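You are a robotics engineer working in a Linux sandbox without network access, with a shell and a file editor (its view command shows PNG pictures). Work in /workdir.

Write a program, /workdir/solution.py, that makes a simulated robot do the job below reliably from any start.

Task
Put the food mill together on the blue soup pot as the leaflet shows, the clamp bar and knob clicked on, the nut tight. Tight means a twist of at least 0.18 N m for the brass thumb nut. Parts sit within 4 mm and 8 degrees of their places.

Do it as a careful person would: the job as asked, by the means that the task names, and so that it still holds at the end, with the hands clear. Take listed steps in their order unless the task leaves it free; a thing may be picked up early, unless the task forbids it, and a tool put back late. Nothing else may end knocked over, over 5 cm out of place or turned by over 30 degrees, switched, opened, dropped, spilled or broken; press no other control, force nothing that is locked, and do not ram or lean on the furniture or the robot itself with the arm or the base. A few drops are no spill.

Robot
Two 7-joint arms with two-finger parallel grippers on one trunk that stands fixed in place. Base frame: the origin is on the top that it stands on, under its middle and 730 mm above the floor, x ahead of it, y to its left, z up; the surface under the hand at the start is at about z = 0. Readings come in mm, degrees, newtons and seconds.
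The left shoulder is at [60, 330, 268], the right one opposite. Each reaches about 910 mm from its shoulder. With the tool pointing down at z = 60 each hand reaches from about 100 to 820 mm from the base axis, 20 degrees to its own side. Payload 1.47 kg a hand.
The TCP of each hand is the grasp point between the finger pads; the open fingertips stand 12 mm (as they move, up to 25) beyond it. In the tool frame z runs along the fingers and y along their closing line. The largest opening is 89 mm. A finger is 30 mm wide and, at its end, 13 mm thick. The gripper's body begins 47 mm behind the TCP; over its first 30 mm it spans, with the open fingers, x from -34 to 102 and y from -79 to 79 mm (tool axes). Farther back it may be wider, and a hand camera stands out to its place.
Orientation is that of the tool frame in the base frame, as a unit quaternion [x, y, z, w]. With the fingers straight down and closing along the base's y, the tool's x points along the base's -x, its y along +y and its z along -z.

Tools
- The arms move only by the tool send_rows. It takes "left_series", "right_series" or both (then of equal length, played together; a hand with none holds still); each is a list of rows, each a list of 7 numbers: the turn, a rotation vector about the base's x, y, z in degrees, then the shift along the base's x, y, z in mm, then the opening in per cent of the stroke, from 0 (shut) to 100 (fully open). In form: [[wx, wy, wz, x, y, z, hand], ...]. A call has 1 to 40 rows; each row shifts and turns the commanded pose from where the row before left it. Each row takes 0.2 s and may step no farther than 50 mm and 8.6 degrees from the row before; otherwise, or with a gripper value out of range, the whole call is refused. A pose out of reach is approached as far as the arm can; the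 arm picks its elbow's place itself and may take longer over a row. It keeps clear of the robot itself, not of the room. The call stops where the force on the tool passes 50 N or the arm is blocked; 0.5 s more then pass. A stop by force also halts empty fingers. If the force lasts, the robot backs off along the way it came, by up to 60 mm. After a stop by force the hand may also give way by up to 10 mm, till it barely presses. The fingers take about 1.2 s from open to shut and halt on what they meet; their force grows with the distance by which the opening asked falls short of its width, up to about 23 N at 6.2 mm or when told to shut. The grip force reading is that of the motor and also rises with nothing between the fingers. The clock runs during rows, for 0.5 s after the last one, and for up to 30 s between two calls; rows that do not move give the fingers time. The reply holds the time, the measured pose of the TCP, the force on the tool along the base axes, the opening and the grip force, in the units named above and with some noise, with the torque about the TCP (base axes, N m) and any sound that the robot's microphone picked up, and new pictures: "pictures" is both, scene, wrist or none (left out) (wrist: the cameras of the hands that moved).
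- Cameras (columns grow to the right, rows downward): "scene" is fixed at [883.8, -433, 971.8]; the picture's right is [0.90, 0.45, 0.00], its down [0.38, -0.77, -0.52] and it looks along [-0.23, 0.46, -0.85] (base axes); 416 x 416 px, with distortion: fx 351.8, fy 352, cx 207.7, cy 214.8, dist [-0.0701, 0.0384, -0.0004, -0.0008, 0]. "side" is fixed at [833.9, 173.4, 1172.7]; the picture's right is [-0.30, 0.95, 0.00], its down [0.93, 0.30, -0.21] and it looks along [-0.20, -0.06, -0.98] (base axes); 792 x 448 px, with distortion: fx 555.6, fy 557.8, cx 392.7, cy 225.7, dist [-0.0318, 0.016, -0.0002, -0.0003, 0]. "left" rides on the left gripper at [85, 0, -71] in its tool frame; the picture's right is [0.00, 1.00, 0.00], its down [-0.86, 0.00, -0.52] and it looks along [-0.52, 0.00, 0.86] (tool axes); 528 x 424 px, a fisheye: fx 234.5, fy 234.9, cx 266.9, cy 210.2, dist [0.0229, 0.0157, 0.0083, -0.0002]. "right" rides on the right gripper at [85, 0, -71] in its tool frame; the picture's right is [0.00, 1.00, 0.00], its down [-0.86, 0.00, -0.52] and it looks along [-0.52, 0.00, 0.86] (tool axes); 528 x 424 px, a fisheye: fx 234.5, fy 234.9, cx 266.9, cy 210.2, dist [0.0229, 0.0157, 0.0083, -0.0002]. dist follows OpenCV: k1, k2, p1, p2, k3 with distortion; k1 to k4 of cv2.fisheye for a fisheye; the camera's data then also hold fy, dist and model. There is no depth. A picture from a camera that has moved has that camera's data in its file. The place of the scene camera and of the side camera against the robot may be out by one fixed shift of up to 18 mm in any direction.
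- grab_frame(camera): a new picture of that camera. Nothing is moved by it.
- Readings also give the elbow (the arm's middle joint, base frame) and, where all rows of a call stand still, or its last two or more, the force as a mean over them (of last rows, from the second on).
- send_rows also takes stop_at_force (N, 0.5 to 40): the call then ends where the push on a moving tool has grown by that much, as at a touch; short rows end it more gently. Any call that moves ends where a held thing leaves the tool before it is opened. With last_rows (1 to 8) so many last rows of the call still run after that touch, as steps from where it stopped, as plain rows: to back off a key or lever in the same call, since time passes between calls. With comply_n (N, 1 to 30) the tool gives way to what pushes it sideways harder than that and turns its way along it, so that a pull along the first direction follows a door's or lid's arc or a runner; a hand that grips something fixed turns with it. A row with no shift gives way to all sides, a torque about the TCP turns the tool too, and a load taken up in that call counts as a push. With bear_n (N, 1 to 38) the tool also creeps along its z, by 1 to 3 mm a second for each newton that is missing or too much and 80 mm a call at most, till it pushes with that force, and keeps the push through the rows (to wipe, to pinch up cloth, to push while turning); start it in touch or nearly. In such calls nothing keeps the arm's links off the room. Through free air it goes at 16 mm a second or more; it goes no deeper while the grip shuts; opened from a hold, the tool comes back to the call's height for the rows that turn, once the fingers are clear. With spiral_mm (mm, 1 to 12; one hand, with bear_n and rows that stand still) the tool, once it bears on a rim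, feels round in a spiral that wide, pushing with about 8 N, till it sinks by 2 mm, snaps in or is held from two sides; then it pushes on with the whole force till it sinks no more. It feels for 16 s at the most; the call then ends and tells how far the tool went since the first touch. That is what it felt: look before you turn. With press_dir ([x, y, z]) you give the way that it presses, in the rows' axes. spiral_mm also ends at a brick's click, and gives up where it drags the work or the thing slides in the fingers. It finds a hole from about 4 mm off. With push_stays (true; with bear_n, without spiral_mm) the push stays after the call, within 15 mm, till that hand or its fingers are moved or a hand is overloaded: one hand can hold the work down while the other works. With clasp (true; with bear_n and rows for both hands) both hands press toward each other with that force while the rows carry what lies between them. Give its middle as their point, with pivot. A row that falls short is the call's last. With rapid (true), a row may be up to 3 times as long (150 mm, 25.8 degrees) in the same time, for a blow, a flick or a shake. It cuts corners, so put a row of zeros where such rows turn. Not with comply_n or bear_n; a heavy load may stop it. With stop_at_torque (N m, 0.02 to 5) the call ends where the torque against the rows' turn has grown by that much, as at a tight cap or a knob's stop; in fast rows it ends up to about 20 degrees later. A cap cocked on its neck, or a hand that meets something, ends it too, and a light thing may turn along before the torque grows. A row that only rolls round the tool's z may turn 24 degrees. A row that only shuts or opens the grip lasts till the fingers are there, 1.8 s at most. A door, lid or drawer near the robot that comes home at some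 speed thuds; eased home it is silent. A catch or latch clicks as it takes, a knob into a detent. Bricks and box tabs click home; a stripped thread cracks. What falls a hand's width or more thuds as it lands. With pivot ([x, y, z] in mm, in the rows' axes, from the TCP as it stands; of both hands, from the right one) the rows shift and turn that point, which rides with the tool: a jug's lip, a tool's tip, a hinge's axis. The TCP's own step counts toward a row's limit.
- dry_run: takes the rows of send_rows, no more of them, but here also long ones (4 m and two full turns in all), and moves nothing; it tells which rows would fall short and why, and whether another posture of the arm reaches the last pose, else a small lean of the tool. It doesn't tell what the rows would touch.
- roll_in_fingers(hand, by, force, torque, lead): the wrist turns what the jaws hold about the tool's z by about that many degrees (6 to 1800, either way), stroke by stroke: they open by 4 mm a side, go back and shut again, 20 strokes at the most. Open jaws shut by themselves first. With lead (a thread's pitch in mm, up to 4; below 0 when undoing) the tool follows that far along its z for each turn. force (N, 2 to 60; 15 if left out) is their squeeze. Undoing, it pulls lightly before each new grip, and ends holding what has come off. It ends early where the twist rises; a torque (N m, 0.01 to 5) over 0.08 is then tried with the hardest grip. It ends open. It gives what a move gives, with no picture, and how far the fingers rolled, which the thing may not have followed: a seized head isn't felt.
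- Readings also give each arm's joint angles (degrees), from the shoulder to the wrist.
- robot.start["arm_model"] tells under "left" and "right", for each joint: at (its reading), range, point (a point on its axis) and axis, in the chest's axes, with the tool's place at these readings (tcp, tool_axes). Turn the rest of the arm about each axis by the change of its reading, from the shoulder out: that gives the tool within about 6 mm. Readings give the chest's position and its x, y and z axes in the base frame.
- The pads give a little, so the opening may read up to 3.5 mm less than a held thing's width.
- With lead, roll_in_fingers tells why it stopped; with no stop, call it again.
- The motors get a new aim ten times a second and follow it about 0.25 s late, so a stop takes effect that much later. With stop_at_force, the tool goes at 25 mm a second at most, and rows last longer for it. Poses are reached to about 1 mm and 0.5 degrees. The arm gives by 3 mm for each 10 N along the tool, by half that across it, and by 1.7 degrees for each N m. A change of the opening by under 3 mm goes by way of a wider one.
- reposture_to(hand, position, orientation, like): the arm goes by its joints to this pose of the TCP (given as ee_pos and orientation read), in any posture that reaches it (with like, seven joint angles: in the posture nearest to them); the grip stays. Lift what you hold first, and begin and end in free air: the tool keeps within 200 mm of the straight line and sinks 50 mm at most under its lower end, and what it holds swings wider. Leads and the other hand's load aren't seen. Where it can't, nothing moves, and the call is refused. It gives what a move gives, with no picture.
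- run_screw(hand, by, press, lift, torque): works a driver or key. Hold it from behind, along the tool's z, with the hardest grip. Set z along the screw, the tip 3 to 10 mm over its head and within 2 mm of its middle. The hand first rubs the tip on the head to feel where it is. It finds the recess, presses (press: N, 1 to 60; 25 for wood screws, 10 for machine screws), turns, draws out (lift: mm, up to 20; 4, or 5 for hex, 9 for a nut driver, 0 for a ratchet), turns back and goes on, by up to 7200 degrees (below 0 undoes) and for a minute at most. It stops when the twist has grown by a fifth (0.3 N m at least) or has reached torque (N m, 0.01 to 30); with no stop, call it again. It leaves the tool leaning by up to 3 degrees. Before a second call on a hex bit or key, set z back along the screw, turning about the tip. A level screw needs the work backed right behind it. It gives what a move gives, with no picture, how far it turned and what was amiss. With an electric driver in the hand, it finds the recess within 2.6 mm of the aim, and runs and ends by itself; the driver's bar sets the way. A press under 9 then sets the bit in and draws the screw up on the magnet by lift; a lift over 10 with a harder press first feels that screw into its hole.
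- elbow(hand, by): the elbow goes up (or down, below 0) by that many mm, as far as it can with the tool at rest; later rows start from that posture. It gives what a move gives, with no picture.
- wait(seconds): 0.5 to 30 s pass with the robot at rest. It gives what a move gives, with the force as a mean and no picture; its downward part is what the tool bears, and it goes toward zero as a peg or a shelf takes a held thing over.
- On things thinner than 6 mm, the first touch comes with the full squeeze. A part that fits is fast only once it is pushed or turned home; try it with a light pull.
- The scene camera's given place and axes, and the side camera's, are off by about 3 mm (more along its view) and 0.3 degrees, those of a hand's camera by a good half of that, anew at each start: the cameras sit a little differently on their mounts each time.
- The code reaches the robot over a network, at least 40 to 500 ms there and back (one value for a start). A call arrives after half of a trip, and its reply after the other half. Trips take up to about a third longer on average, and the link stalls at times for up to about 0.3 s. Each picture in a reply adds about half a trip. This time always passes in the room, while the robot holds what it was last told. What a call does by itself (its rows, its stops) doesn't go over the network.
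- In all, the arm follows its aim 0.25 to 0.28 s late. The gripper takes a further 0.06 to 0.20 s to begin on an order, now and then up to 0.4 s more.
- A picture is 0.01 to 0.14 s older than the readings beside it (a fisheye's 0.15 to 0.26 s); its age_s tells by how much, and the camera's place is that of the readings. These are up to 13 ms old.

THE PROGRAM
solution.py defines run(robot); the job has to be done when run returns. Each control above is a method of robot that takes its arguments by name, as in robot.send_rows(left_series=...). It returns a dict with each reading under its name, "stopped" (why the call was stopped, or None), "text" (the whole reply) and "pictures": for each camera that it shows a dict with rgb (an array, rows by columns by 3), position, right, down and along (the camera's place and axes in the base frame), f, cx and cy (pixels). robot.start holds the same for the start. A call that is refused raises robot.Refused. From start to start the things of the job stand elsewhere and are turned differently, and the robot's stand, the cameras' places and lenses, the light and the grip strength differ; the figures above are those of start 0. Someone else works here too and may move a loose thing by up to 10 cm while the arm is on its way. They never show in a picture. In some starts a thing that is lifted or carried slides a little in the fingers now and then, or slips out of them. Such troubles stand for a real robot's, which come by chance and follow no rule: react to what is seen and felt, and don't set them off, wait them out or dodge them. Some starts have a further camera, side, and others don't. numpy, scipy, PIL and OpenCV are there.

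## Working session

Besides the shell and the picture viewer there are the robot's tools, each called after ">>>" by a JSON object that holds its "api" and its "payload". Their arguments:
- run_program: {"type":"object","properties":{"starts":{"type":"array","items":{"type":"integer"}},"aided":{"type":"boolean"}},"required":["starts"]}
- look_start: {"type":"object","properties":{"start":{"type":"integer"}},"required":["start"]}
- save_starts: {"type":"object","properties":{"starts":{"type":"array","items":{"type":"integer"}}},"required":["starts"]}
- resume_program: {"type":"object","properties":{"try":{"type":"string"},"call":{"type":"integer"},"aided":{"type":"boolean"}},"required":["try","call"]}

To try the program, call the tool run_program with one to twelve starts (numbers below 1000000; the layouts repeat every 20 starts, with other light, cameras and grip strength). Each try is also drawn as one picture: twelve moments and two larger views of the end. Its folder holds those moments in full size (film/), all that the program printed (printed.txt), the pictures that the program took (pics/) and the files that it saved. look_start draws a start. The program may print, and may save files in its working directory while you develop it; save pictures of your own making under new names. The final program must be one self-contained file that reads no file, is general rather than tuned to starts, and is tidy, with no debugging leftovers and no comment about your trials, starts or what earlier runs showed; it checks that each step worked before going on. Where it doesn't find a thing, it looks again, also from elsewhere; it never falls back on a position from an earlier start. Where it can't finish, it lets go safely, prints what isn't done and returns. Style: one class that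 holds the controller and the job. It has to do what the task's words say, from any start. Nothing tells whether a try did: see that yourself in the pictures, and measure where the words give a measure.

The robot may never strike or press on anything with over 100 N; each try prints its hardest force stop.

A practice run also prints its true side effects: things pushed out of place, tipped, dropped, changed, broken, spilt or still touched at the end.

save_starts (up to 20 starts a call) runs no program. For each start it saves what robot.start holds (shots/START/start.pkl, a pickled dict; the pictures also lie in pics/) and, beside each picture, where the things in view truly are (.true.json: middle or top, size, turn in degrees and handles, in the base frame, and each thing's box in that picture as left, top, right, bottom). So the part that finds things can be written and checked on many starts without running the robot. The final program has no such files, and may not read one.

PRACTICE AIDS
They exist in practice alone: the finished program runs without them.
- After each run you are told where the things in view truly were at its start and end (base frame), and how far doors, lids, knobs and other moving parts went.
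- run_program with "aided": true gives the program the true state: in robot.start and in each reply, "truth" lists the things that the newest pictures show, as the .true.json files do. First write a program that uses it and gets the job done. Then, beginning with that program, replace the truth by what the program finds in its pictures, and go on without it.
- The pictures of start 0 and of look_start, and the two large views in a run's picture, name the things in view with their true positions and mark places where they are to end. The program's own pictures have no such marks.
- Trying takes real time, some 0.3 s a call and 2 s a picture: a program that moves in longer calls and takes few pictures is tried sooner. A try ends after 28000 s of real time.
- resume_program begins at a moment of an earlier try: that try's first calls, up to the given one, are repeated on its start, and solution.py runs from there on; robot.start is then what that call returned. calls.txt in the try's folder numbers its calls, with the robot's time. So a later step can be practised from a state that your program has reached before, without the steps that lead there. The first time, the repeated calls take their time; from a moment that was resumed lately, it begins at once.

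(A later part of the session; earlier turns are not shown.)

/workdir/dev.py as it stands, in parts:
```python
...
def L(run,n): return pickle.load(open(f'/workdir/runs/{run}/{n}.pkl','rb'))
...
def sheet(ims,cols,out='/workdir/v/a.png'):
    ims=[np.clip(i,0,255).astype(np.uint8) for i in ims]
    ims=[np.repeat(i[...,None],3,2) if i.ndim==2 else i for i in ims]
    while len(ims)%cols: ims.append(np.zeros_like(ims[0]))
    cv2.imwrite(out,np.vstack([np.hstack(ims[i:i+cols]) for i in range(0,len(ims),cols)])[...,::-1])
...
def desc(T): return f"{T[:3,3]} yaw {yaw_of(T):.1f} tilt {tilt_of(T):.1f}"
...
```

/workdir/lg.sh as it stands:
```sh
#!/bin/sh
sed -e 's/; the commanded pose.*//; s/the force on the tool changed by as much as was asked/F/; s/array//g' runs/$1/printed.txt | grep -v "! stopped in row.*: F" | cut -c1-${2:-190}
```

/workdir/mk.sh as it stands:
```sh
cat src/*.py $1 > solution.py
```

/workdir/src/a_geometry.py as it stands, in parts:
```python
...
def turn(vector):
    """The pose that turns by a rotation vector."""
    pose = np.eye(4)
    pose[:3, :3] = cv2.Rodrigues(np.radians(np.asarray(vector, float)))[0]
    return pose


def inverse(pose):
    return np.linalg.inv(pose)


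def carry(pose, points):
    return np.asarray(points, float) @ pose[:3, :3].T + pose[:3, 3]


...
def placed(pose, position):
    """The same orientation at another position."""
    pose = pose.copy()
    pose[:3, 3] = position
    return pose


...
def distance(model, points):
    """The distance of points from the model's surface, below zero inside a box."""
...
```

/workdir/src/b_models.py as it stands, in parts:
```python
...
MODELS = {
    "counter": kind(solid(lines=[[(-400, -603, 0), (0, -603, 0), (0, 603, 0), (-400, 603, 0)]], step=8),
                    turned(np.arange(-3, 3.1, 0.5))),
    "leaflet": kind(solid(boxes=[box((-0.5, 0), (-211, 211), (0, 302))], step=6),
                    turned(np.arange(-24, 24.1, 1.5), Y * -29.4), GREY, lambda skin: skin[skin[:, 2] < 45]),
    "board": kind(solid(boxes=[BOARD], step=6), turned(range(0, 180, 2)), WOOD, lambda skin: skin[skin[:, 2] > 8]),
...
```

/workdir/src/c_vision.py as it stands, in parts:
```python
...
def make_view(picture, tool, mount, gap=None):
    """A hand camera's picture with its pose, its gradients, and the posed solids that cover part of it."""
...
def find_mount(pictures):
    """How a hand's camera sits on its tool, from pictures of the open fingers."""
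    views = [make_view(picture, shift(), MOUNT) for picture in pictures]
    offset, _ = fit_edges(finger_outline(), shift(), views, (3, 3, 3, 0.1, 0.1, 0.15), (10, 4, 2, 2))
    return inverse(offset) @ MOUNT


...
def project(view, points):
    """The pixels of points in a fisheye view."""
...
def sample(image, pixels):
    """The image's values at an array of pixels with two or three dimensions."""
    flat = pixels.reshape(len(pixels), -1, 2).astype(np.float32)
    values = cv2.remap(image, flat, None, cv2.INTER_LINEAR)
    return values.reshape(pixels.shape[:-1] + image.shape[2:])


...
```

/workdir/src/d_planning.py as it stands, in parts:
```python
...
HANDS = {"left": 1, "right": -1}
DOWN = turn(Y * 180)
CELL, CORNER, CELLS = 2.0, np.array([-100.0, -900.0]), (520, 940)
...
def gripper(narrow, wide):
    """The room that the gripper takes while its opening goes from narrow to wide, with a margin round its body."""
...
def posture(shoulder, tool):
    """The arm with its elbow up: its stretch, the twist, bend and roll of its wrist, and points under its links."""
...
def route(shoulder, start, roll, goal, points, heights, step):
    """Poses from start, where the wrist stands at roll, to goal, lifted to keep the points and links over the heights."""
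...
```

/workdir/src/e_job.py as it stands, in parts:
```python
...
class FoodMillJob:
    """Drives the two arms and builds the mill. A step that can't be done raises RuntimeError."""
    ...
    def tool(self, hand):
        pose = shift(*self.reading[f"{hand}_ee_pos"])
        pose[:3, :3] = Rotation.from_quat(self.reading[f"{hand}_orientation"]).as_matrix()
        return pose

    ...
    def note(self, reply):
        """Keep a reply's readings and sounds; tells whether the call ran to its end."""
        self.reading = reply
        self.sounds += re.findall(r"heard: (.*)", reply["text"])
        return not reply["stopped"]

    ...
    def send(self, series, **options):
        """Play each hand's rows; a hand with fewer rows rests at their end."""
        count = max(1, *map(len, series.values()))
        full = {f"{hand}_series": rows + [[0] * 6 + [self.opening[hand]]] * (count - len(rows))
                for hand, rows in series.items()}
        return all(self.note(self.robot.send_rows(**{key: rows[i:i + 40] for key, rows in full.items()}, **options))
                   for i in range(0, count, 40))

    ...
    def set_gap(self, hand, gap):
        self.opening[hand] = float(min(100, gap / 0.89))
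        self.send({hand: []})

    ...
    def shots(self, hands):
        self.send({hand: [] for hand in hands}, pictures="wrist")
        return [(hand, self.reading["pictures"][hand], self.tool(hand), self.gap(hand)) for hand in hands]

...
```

```bash
cd /workdir && cat > t17.py <<'EOF'
from dev import *
D=L('012_start0','log')
last=None
for l in D['looks']:
    t=l['truth'].get('leaflet')
    if t and (t['centre'],t['yaw'])!=last:
        last=(t['centre'],t['yaw']); print(l['call'],l['hand'],l['built'],l['load'] and l['load']['name'],last,l['tool'][:3,3])
EOF
python3 t17.py; ./lg.sh 012_start0 200 | grep -E "APPROACH|SITS|!|Error"|cut -c1-170
```

```text
1 left [] None ([221.0, 256.0, 133.0], 91.0) [418.  198.8 320.4]
78 left ['pot', 'hopper', 'disc'] None ([243.0, 266.0, 133.0], 87.0) [364.6 630.  174.2]
80 left ['pot', 'hopper', 'disc'] None ([244.0, 266.0, 133.0], 86.0) [356.5 566.6 135.5]
52s #13 APPROACH hopper right final=True cost 17.9 w6 gap 22 grip [-69.7 -40.3  60.5] pitch 18 goalyaw 0 j [ 84  17 -41 119  -7  52  19]
101s #43 SITS hopper True [0.57, 0.57] ('[456.7 178.3  70.7] y-2.7 t0.2', 'off', ([-1.3,  1. ,  0.5]), '[err [ 0.2 -0.6  1.3] y-3 t0]')
112s #48 APPROACH disc left final=True cost 5.5 w11.6 gap 27.6 grip [-0.  0. 29.] pitch 0 goalyaw 90 j [-18   2  10 137   0  41 -97]
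155s #76 SITS disc True [0.64, 0.64] ('[457.3 178.1  73.1] y90.0 t1.6', 'off', ([1.4, 0.4, 0.5]), '[err [ 0.3  1.5 -1.1] y73 t0]')
167s #80 APPROACH paddle left final=True cost 4.8 w12.4 gap 28.4 grip [ 0.   0.  77.5] pitch 0 goalyaw -93 j [-67 -16  26 151  25  38 105]
219s #112 SITS paddle True [0.55, 0.55] ('[456.3 177.4  75.8] y-91.9 t0.1', 'off', ([-0. , -0.8, -0.4]), '[err [0.3 0.5 0.1] y-92 t0]')
232s #117 APPROACH spring right final=True cost 7.1 w19.6 gap 35.6 grip [-0.  -0.  30.6] pitch 0 goalyaw -135 j [  36   39  -47  100   37   59 -120]
475s #291 APPROACH spring left final=True cost 20.7 w19.6 gap 35.6 grip [-22.5   0.   25. ] pitch 66 goalyaw -60 j [13 28 30 98 -1 84 26]
526s #323 SITS spring True [0.61, 0.24] ('[459.  178.1 108.7] y-60.0 t1.5', 'off', ([ 0.3, -0.3,  1.1]), '[err [ 0.3 -1.1 -0.3] y-139 t180]')
536s #327 APPROACH bar left final=True cost 6.1 w26.6 gap 42.6 grip [ 0.  -0.  33.4] pitch 0 goalyaw -3 j [ 37  34 -35 100  20  52 103]
587s #363    ! heard: snap
596s #369 SITS bar True [0.73, 0.73] ('[456.7 179.5 129.9] y-2.6 t0.5', 'off', ([-0.7,  0. , -0.5]), '[err [-0.3 -0.6 -2. ] y-3 t0]')
604s #373 APPROACH crank left final=True cost 10.7 w22 gap 38 grip [-0.   0.  28.1] pitch 0 goalyaw -92 j [  3  41 -30  86  27  64 -42]
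653s #405 SITS crank True [0.55, 0.55] ('[458.  179.8 164.3] y-91.7 t3.9', 'off', ([0.2, 0.1, 0.7]), '[err [ 0.  -0.4 -1. ] y-92 t4]')
663s #409 APPROACH nut left final=True cost 8.6 w26.6 gap 42.6 grip [-0.   0.  27.9] pitch 0 goalyaw 150 j [ 38  46 -29  82  28  53 -30]
681s #423    ! heard: thud
681s #423    ! stopped in row 9 (left hand): the held thing left the tool
718s #439 APPROACH nut left final=True cost 8.5 w26.6 gap 42.6 grip [-5.   0.  26.4] pitch 0 goalyaw 165 j [13 40  6 85 -7 49  1]
758s #466 SITS nut True [0.69, 0.69] ('[457.3 179.6 184.9] y165.1 t1.2', 'off', ([-0.8, -0.1, -0. ]), '[err [ 0.1 -0.3 -0.3] y-134 t0]')
    raise RuntimeError("the crank's pin isn't in the fingers")
RuntimeError: the crank's pin isn't in the fingers
```

```bash
cd /workdir && ls runs/012_start0/film runs/012_start4/film; sed -n 76,81p runs/012_start0/calls.txt; ./lg.sh 012_start4 260 | grep -v settle | grep -B3 -A6 "! st"|cut -c1-300 | tail -22
```

```text
runs/012_start0/film:
00_0s.png
01_59s.png
02_92s.png
03_119s.png
04_149s.png
05_194s.png
06_256s.png
07_318s.png
08_394s.png
09_497s.png
10_648s.png
11_778s.png

runs/012_start4/film:
00_0s.png
01_39s.png
02_54s.png
03_67s.png
04_79s.png
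05_90s.png
06_109s.png
07_125s.png
08_142s.png
09_160s.png
10_179s.png
11_189s.png
76 154.8 s send_rows
77 163.3 s send_rows
78 164.2 s send_rows
79 166.1 s send_rows
80 167.0 s send_rows
81 169.9 s send_rows
180s #104   track True [0.3, 0.52] pot [-0.2 -0.1 -0.1] disc [-1.6  0.3  0.2] [513.1 -77.8  73.1] y149.5 t3.1
180s #104 SITS paddle True [0.58, 0.58] ('[513.4 -77.9  75.6] y117.0 t0.3', 'off', ([ 0.4, -0.2, -0.7]), '[err [-0.4 -0.6 -0. ] y117 t0]')
185s #105    ! the left forearm leant on something, up to 178 N
185s #105    ! stopped in row 13 (left hand): the arm was blocked (forearm on something outside)
188s #107    ! the left forearm leant on something, up to 83 N
188s #107    ! stopped in row 4 (left hand): the arm was blocked (forearm on something outside)
Traceback (most recent call last):
  File "solution.py", line 1421, in run
    _run(robot)
    ~~~~^^^^^^^
  File "solution.py", line 1355, in run
    FoodMillJob(robot).run()
```

```bash
cd /workdir && python3 -c "
from PIL import Image
a=[Image.open(f).convert('RGB') for f in ['runs/012_start0/film/04_149s.png','runs/012_start0/film/05_194s.png','runs/012_start4/film/10_179s.png','runs/012_start4/film/11_189s.png']]
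print([i.size for i in a])
w,h=a[0].size; s=520/w
o=Image.new('RGB',(1040,int(h*s)*2))
for k,i in enumerate(a): o.paste(i.resize((520,int(h*s))),(k%2*520,k//2*int(h*s)))
o.save('v/a.png')"
```

```text
[(640, 400), (640, 400), (640, 400), (640, 400)]
```

View /workdir/v/a.png

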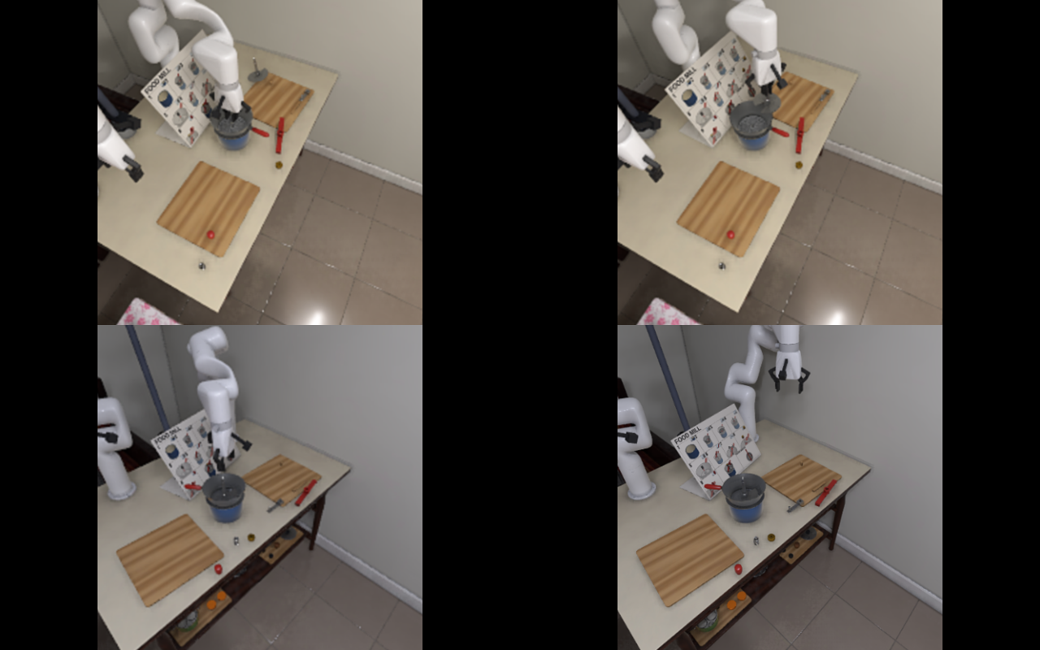

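```bash
cd /workdir && cat > exp5.py <<'EOF'


def run(robot):
    import pickle
    np.set_printoptions(precision=1, suppress=True, linewidth=200)
    J = FoodMillJob(robot); out = []; f = open('exp.txt', 'w')
    def rec(tag, h, rows=None):
        r = J.reading; out.append(dict(tag=tag, h=h, rows=rows, j=r[h + '_joint angles'], e=r[h + '_elbow'], tool=J.tool(h), t=r['time_s']))
        print(tag, h, r['time_s'], J.tool(h)[:3, 3], np.array(r[h + '_joint angles']), np.array(r[h + '_elbow']), posture(J.shoulders[h], J.tool(h)).elbow,
              [l for l in r['text'].split('\n') if not l.startswith(('time_s', 'left', 'right', 'chest'))], file=f, flush=True)
    def go(h, p, yaw, lean=(0, 0, 0), n=1):
        a = J.tool(h); b = placed(turn(lean) @ turn(Z * yaw) @ DOWN, p)
        poses = route(J.shoulders[h], a, HANDS[h] * J.reading[h + '_joint angles'][6], b, np.zeros((1, 3)), np.zeros(CELLS, np.float32), 32)
        for part in np.array_split(np.arange(len(poses)), n):
            rows = J.rows(h, [poses[i] for i in part], 45); J.send({h: rows}); rec('go', h, rows)
    def el(h, by):
        J.note(robot.elbow(hand=h, by=by)); rec(f'elbow{by}', h)
    rec('start', 'left'); rec('start', 'right')
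    el('right', 100)
    go('right', (400, -450, 350), -90, n=2); el('right', 100)
    h = 'left'
    go(h, (570, 130, 300), 90); go(h, (570, 450, 300), 90); go(h, (513, -78, 250), 0, n=2); go(h, (513, -78, 250), 117)
    go(h, (400, 390, 350), 90, n=4); el(h, 100); el(h, 100)
    go(h, (513, -78, 250), 90, n=2); el(h, 100); go(h, (400, 390, 350), 90, n=4); el(h, 100)
    go(h, (400, 560, 330), 90, n=2); el(h, 30); go(h, (650, 100, 250), 30, (30, 0, 0), n=2); el(h, 100); el(h, -20)
    go(h, (600, 300, 300), 90, n=2); el(h, 100)
    d = robot.dry_run(left_series=[[0, 0, 0, -40, 0, 0, 100]] * 3); print(d['text'], list(d), file=f)
    pickle.dump(dict(out=out, model=robot.start['arm_model']), open('exp.pkl', 'wb'))
EOF
sh mk.sh exp5.py; python3 - <<'EOF'
from dev import *
for s in range(20):
    W=pickle.load(open(f'worlds/{s}.pkl','rb'))
    if s==0: print(W.keys() if hasattr(W,'keys') else type(W))
    fx=W['fixtures'] if hasattr(W,'keys') else W[1]
    lf=fx[0] if isinstance(fx[0],np.ndarray) else fx[0][1]
    sk=carry(lf,MODELS['leaflet'].skin); sk=sk[sk[:,2]>200]
    print(s,[round(np.linalg.norm(sk[:,:2]-(60,330*k),axis=1).min()) for k in (1,-1)], end='; ')
EOF
```

```text
<class 'tuple'>
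0 [106, 390]; 1 [121, 178]; 2 [190, 129]; 3 [115, 220]; 4 [113, 205]; 5 [155, 154]; 6 [223, 125]; 7 [100, 204]; 8 [136, 297]; 9 [140, 207]; 10 [301, 108]; 11 [103, 217]; 12 [115, 204]; 13 [162, 170]; 14 [159, 191]; 15 [170, 101]; 16 [111, 286]; 17 [166, 163]; 18 [139, 172]; 19 [129, 213]; 
```

>>> {"api": "run_program", "payload": {"starts": [0], "aided": true}}

```text
start 0: the program ran to its end; ended at 65 s after 34 calls; force stops 0; side effects: none; picture: runs/015_start0/film.png
truly, at the start (base frame, mm): enamel soup pot middle [458.0, 177.0, 45.0], turned -172.0 degrees; mill hopper middle [485.0, -150.0, 44.0], turned -90.0 degrees; sieve disc middle [481.0, 386.0, 22.0], turned 71.0 degrees; mill paddle middle [370.0, 564.0, 62.0], turned 105.0 degrees; coil spring middle [626.0, -343.0, 15.0], turned 176.0 degrees; crank arm middle [641.0, 536.0, 28.0], turned -97.0 degrees; clamp bar middle [633.0, 271.0, 20.0], turned 109.0 degrees; brass thumb nut middle [690.0, 133.0, 8.0], turned -134.0 degrees; crank knob middle [601.0, -241.0, 28.0], turned 142.0 degrees; beech board middle [530.0, -140.0, 5.0], turned 90.0 degrees; leaflet middle [221.0, 256.0, 133.0], turned 91.0 degrees; beech board middle [522.0, 462.0, 15.0], turned 86.0 degrees
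truly, at the end (base frame, mm): enamel soup pot middle [458.0, 177.0, 45.0], turned -172.0 degrees; mill hopper middle [485.0, -150.0, 44.0], turned -90.0 degrees; sieve disc middle [481.0, 386.0, 22.0], turned 71.0 degrees; mill paddle middle [370.0, 564.0, 62.0], turned 105.0 degrees; coil spring middle [626.0, -343.0, 15.0], turned 176.0 degrees; crank arm middle [641.0, 536.0, 28.0], turned -97.0 degrees; clamp bar middle [633.0, 271.0, 20.0], turned 109.0 degrees; brass thumb nut middle [690.0, 133.0, 8.0], turned -134.0 degrees; crank knob middle [601.0, -241.0, 28.0], turned 142.0 degrees; beech board middle [522.0, 462.0, 15.0], turned 86.0 degrees; pepper shaker middle [550.0, -600.0, 44.0], turned 70.0 degrees; salt shaker middle [560.0, -680.0, 44.0], turned 100.0 degrees; leaflet middle [221.0, 256.0, 133.0], turned 91.0 degrees
```

```bash
cd /workdir && cut -c1-230 runs/015_start0/exp.txt | grep -v "^right_\|^left_\|^chest"
```

```text
start left 0.0 [418.  199.  320.4] [  38.2  -19.8  -15.1  120.9   -5.2   78.4 -155. ] [ 28.6 372.7 562. ] [ 16.9 345.9 562. ] []
start right 0.0 [ 437.4 -151.6  285.6] [  83.2  -19.8  -50.6  119.4  -15.8   74.  -141.2] [  92.4 -400.   552.4] [  52.6 -333.5  565.5] []
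elbow100 right 1.1 [ 437.3 -151.6  285.4] [  73.9  -16.7  -43.1  119.7  -11.9   73.  -144.6] [  80.  -384.6  561.1] [  52.5 -333.5  565.5] []
go right 3.3 [ 418.5 -301.6  322.5] [  53.4  -31.2  -37.6  123.4  -18.3   82.5 -112.3] [  14.9 -441.7  539.5] [  -7.  -334.9  557.9] []
go right 5.4 [ 399.5 -451.7  351. ] [ 36.5 -32.8 -40.7 117.9 -21.   88.6 -88.7] [ -22.2 -433.   535.2] [  -0.3 -308.6  558.6] []
elbow100 right 6.8 [ 399.5 -451.3  351.3] [ 14.7 -25.9 -26.3 118.5 -11.4  85.3 -98.3] [ -15.5 -373.9  550.5] [   0.3 -308.7  558.8] []
go left 10.3 [570.7 130.  301.3] [ 33.1  14.5 -13.8  87.1   3.5  79.1 -70.9] [168.8 274.3 539.5] [174.1 285.4 539.3] []
go left 13.7 [570.2 450.9 298.2] [  10.     9.5  -25.8   94.9    4.6   76.3 -106.7] [158.3 335.2 547. ] [153.3 352.4 549.7] []
go left 16.4 [539.5 170.3 276.6] [  25.7    5.3   -7.5  102.6    0.3   72.  -119.2] [134.1 300.9 555.2] [135.  304.9 554.9] []
go left 19.0 [510.8 -79.8 250.4] [  41.    27.6    1.5   76.1   -0.3   76.3 -137.8] [196.9 211.5 502.4] [195.3 208.  503.3] []
go left 23.1 [512.8 -77.5 250.8] [ 53.3  28.4 -15.8  75.9   7.9  76.8 -25.2] [179.3 190.5 500.4] [195.8 208.3 503.3] []
go left 25.0 [483.4  40.  278.6] [ 50.3   7.2 -17.  100.3   2.3  72.8 -37. ] [125.7 276.5 555.1] [131.9 281.  552.6] []
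go left 26.9 [448.9 184.8 312.6] [ 49.4 -14.  -25.7 116.1  -6.   76.6 -51.8] [ 62.8 363.9 562.1] [ 48.9 334.3 565.4] []
go left 28.5 [422.5 301.  339. ] [ 43.5 -26.7 -30.2 120.3 -13.3  83.4 -67.4] [  9.6 413.8 551.1] [ -2.6 335.2 558.9] []
go left 30.0 [401.8 389.  350.8] [ 40.8 -33.7 -36.3 120.1 -19.2  88.4 -80. ] [-16.5 438.2 537.3] [-16.  317.  555.4] []
elbow100 left 31.4 [401.3 388.6 351. ] [ 19.  -27.7 -21.6 120.8 -10.   85.5 -89.5] [-20.8 380.3 550.8] [-16.2 317.1 555.4] []
elbow100 left 32.8 [401.4 388.6 350.9] [ -7.  -25.2  -2.1 121.   -1.   84.4 -98.7] [-17.6 322.5 555.3] [-16.2 317.1 555.4] []
go left 35.3 [455.7 158.5 306.1] [  4.2  -9.6  17.7 113.8   2.9  75.6 -69. ] [ 62.2 312.9 567.6] [ 65.2 327.9 565.5] []
go left 37.9 [514.6 -79.6 252.4] [ 23.6  30.1  26.   75.1 -12.8  77.4 -41.1] [222.7 233.1 500.9] [196.7 207.2 502.1] []
elbow100 left 39.3 [514.5 -79.  252.4] [ 40.   27.8   2.7  75.7  -1.   76.2 -47.8] [198.3 209.3 502.4] [196.2 208.  502.8] []
go left 41.2 [487.2  38.3 284. ] [ 33.3   7.4   1.1  98.8  -0.1  73.6 -55.5] [135.1 281.  551.6] [134.3 279.5 551.7] []
go left 43.1 [447.7 182.7 309.7] [ 26.3 -12.7  -5.  116.9  -1.   75.6 -68.7] [ 52.  340.5 563.6] [ 48.1 334.7 565.3] []
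go left 44.6 [419.2 302.6 336.7] [ 23.3 -24.  -15.1 121.6  -6.   81.7 -79.8] [ -0.6 371.8 558. ] [ -5.9 335.  558.1] []
go left 46.2 [403.3 391.3 351.1] [ 19.  -27.5 -22.1 120.6 -10.   85.2 -90. ] [-19.5 376.6 549.9] [-14.8 316.8 555.7] []
elbow100 left 47.5 [403.6 390.3 351.3] [ -3.6 -25.1  -4.9 120.8  -2.1  84.1 -98. ] [-13.7 329.2 555.6] [-15.3 316.9 555.6] []
go left 49.1 [399.4 474.9 345. ] [  -6.7  -21.9  -13.2  118.7   -4.9   82.6 -108.2] [ -7.3 336.3 559.4] [  7.8 307.8 560.1] []
go left 50.6 [400.6 562.2 329.2] [  -9.5  -14.2  -21.6  114.    -5.3   79.2 -119.3] [ 31.8 344.7 566.8] [ 47.4 321.5 565.2] []
elbow30 left 51.6 [400.7 562.2 329.1] [  -9.5  -14.2  -21.6  114.    -5.3   79.2 -119.3] [ 31.8 344.7 566.8] [ 47.5 321.5 565.2] []
go left 54.4 [535.  316.  294.1] [   8.     0.8    1.2  105.8  -16.1   76.7 -108.3] [116.7 319.6 561.6] [116.1 321.  560.2] []
go left 57.1 [646.9 101.3 247.6] [  29.6   55.5    6.9   32.6  -31.5  107.7 -121.3] [294.5 189.6 390.9] [289.8 188.3 393.3] []
elbow100 left 58.1 [646.7 101.3 247.5] [  29.6   55.6    6.9   32.6  -31.5  107.8 -121.3] [294.5 189.6 390.9] [290.3 187.7 391.9] []
elbow-20 left 60.1 [646.7 101.3 247.5] [  29.6   55.6    6.9   32.6  -31.5  107.8 -121.3] [294.5 189.6 390.9] [290.3 187.7 391.9] []
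go left 62.2 [621.9 210.7 282.5] [ 11.2  22.8   8.   78.3 -16.   83.5 -95.7] [216.4 288.6 518.6] [213.8 282.3 518.3] []
go left 63.9 [597.7 301.4 301.2] [  0.3  11.7   3.1  90.4  -0.4  77.7 -86.7] [172.6 329.4 542.6] [170.7 324.4 544.2] []
elbow100 left 64.9 [597.9 301.1 301. ] [  0.3  11.8   3.1  90.4  -0.5  77.8 -86.7] [172.6 329.4 542.6] [170.9 324.3 544.1] []
every row is in reach ['stopped', 'text', 'every row is in reach', 'truth', 'pictures']
```

```bash
cd /workdir && cat > t17.py <<'EOF'
from dev import *
D=L('012_start3','log')
ls=[l for l in D['looks'] if 98<=l['call']<=112]
for l in ls: print(l['call'],l['tool'][:3,3],l['tool'][:3,2],l['tool'][:3,0])
l=ls[1]; print(desc(l['poses']['hopper']))
g=placed(l['tool'],(593.9,20.9,0))
for z in (60,50,40,30):
    T=placed(l['tool'],l['tool'][:3,3]+l['tool'][:3,2]*(l['tool'][2,3]-z)/-l['tool'][2,2])
    p=carry(inverse(T)@l['poses']['hopper'],MODELS['hopper'].skin); d=distance(gripper(36,36),p); print(z,d.min(),p[d.argmin()], p[np.abs(p[:,0]).argmin()])
ims=[cv2.imdecode(x['png'],1) for x in ls[:2]]
f=sorted(glob.glob('runs/012_start3/film/*'));print(f)
ims+=[cv2.resize(cv2.imread(x)[:,120:520,::-1],(528,424)) for x in f[7:9]]
sheet(ims,2)
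EOF
python3 t17.py; grep -E "^(10[4-6]|11[4-6]|12[4-6]) " runs/012_start3/calls.txt
```

```text
99 [558.1  95.  112.4] [-0.06 -0.19 -0.98] [ 0.74  0.66 -0.17]
101 [603.3  35.6 105.3] [-0.06 -0.19 -0.98] [ 0.74  0.66 -0.17]
109 [567.4  84.3 119.9] [-0.1  -0.05 -0.99] [ 0.83  0.54 -0.11]
111 [602.2  25.2 105.9] [-0.11 -0.05 -0.99] [ 0.83  0.54 -0.12]
[484.87 -31.72  70.37] yaw -165.4 tilt 0.4
60 16.57987745699731 [-53.58 -28.25 -73.99] [-51.74 -30.32 -23.95]
50 16.57987745699748 [-53.58 -28.25 -84.2 ] [-51.74 -30.32 -34.15]
40 14.755587545988014 [-51.74 -30.32 -44.35] [-51.74 -30.32 -44.35]
30 14.741458709398117 [-51.74 -30.32 -54.56] [-51.74 -30.32 -54.56]
['runs/012_start3/film/00_0s.png', 'runs/012_start3/film/01_45s.png', 'runs/012_start3/film/02_66s.png', 'runs/012_start3/film/03_85s.png', 'runs/012_start3/film/04_107s.png', 'runs/012_start3/film/05_131s.png', 'runs/012_start3/film/06_160s.png', 'runs/012_start3/film/07_193s.png', 'runs/012_start3/film/08_229s.png', 'runs/012_start3/film/09_274s.png', 'runs/012_start3/film/10_327s.png', 'runs/012_start3/film/11_382s.png']
104 254.5 s send_rows
105 256.6 s send_rows
106 257.6 s send_rows
114 275.9 s send_rows
115 277.9 s send_rows
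116 278.9 s send_rows
124 296.8 s send_rows
125 297.8 s send_rows
126 299.7 s send_rows
```

View /workdir/v/a.png

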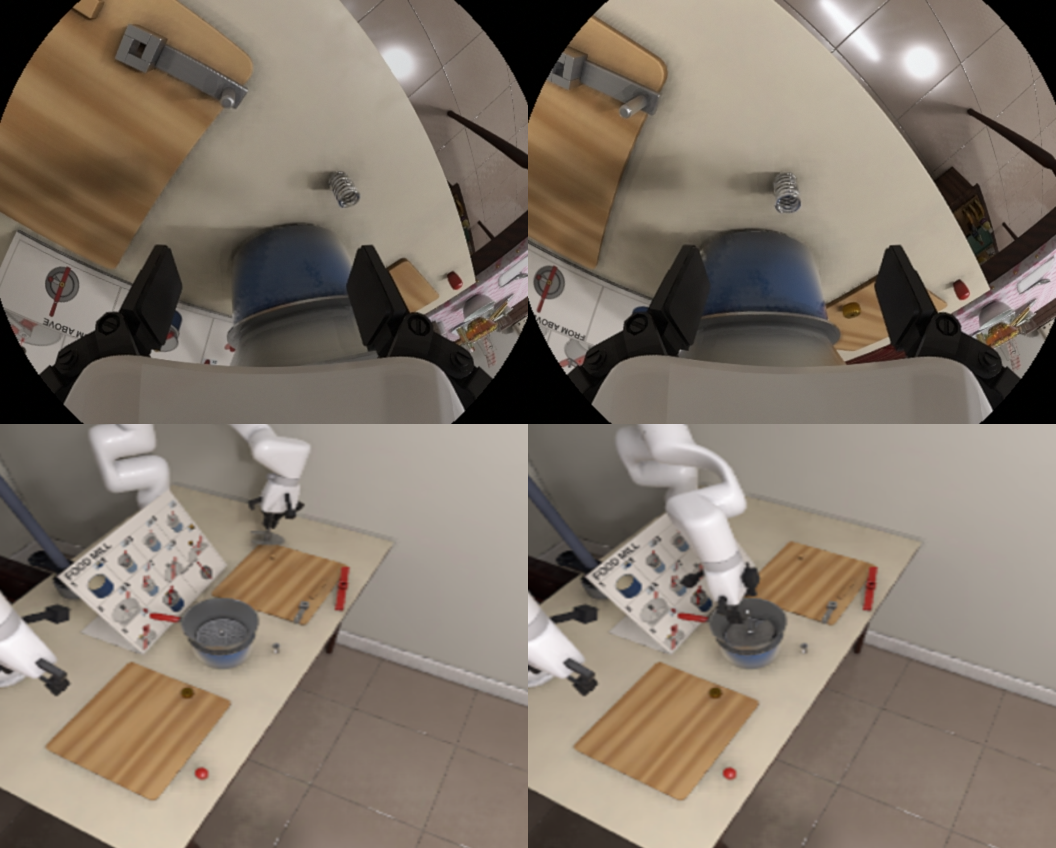

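```bash
cd /workdir && cat > exp5.py <<'EOF'


def run(robot):
    import pickle
    J = FoodMillJob(robot); out = []
    def go(h, p, yaw, lean=(0, 0, 0)):
        a = J.tool(h); b = placed(turn(lean) @ turn(Z * yaw) @ DOWN, p)
        poses = route(J.shoulders[h], a, HANDS[h] * J.reading[h + '_joint angles'][6], b, np.zeros((1, 3)), np.zeros(CELLS, np.float32), 32)
        J.send({h: J.rows(h, poses, 45)})
    def shot():
        _, p, tool, gap = J.shots(['right'])[0]; out.append(dict(pic=p, tool=tool, left=J.tool('left'), gap=J.gap('left'), j=J.reading['left_joint angles']))
    go('right', (500, -200, 280), 90, (0, 0, 0))
    go('right', (500, -200, 280), 90, (65, 0, 0))
    go('left', (500, 50, 230), 0)
    J.set_gap('left', 36); shot()
    go('left', (500, 50, 230), 90); shot()
    go('left', (500, 50, 230), 180); shot()
    go('left', (500, 50, 230), 270); J.set_gap('left', 89); shot()
    pickle.dump(out, open('exp.pkl', 'wb'))
EOF
sh mk.sh exp5.py
```

```text
(no output)
```

>>> {"api": "run_program", "payload": {"starts": [3], "aided": true}}

```text
start 3: the program ran to its end; ended at 34 s after 12 calls; force stops 0; side effects: none; picture: runs/016_start3/film.png
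truly, at the start (base frame, mm): enamel soup pot middle [482.0, -32.0, 45.0], turned -12.0 degrees; mill hopper middle [367.0, -386.0, 44.0], turned -156.0 degrees; sieve disc middle [432.0, 251.0, 22.0], turned -163.0 degrees; mill paddle middle [351.0, 466.0, 59.0], turned -133.0 degrees; coil spring middle [596.0, 23.0, 15.0], turned -171.0 degrees; crank arm middle [590.0, 176.0, 24.0], turned -82.0 degrees; clamp bar middle [644.0, 325.0, 20.0], turned -73.0 degrees; brass thumb nut middle [491.0, -202.0, 17.0], turned -33.0 degrees; crank knob middle [636.0, -377.0, 19.0], turned 21.0 degrees; leaflet middle [222.0, 70.0, 133.0], turned 91.0 degrees; beech board middle [480.0, 290.0, 15.0], turned 90.0 degrees; beech board middle [448.0, -323.0, 5.0], turned 90.0 degrees
truly, at the end (base frame, mm): enamel soup pot middle [482.0, -32.0, 45.0], turned -12.0 degrees; mill hopper middle [367.0, -386.0, 44.0], turned -156.0 degrees; sieve disc middle [432.0, 251.0, 22.0], turned -163.0 degrees; mill paddle middle [351.0, 466.0, 59.0], turned -133.0 degrees; coil spring middle [596.0, 23.0, 15.0], turned -171.0 degrees; crank arm middle [590.0, 176.0, 24.0], turned -82.0 degrees; clamp bar middle [644.0, 325.0, 20.0], turned -73.0 degrees; brass thumb nut middle [491.0, -202.0, 17.0], turned -33.0 degrees; crank knob middle [636.0, -377.0, 19.0], turned 21.0 degrees; beech board middle [448.0, -323.0, 5.0], turned 90.0 degrees; leaflet middle [222.0, 70.0, 133.0], turned 91.0 degrees; beech board middle [480.0, 290.0, 15.0], turned 90.0 degrees
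```

```bash
cd /workdir && cat > t17.py <<'EOF'
from dev import *
D=L('016_start3','exp'); mount=find_mount([d['pic'] for d in D]); ims=[]
for k,d in enumerate(D):
    v=make_view(d['pic'],d['tool'],mount); e=carry(inverse(d['left']),v.eye); print(e)
    a=0 if k%2==0 else 1
    us=np.arange(-130,130,.6); zs=np.arange(-290,30,.6)
    U,Zz=np.meshgrid(us,zs); P=np.zeros(U.shape+(3,)); P[...,a]=U; P[...,2]=Zz
    im=np.clip(sample(v.rgb,project(v,carry(d['left'],P))),0,255).astype(np.uint8).copy()
    for u in range(-120,121,20): im[::4,int((u+130)/.6)]=(0,200,0); cv2.putText(im,str(u),(int((u+130)/.6)-10,10),0,.3,(255,0,0)) if u%40==0 else 0
    for z in range(-280,21,20): im[int((z+290)/.6),::4]=(0,200,0); cv2.putText(im,str(z),(0,int((z+290)/.6)),0,.3,(255,0,0))
    ims.append(im)
sheet(ims,2)
EOF
python3 t17.py
```

```text
[   1.56 -348.05   -1.14]
[348.75  -0.64  -1.84]
[ -0.85 348.45  -1.14]
[-348.69   -0.72   -1.42]
```

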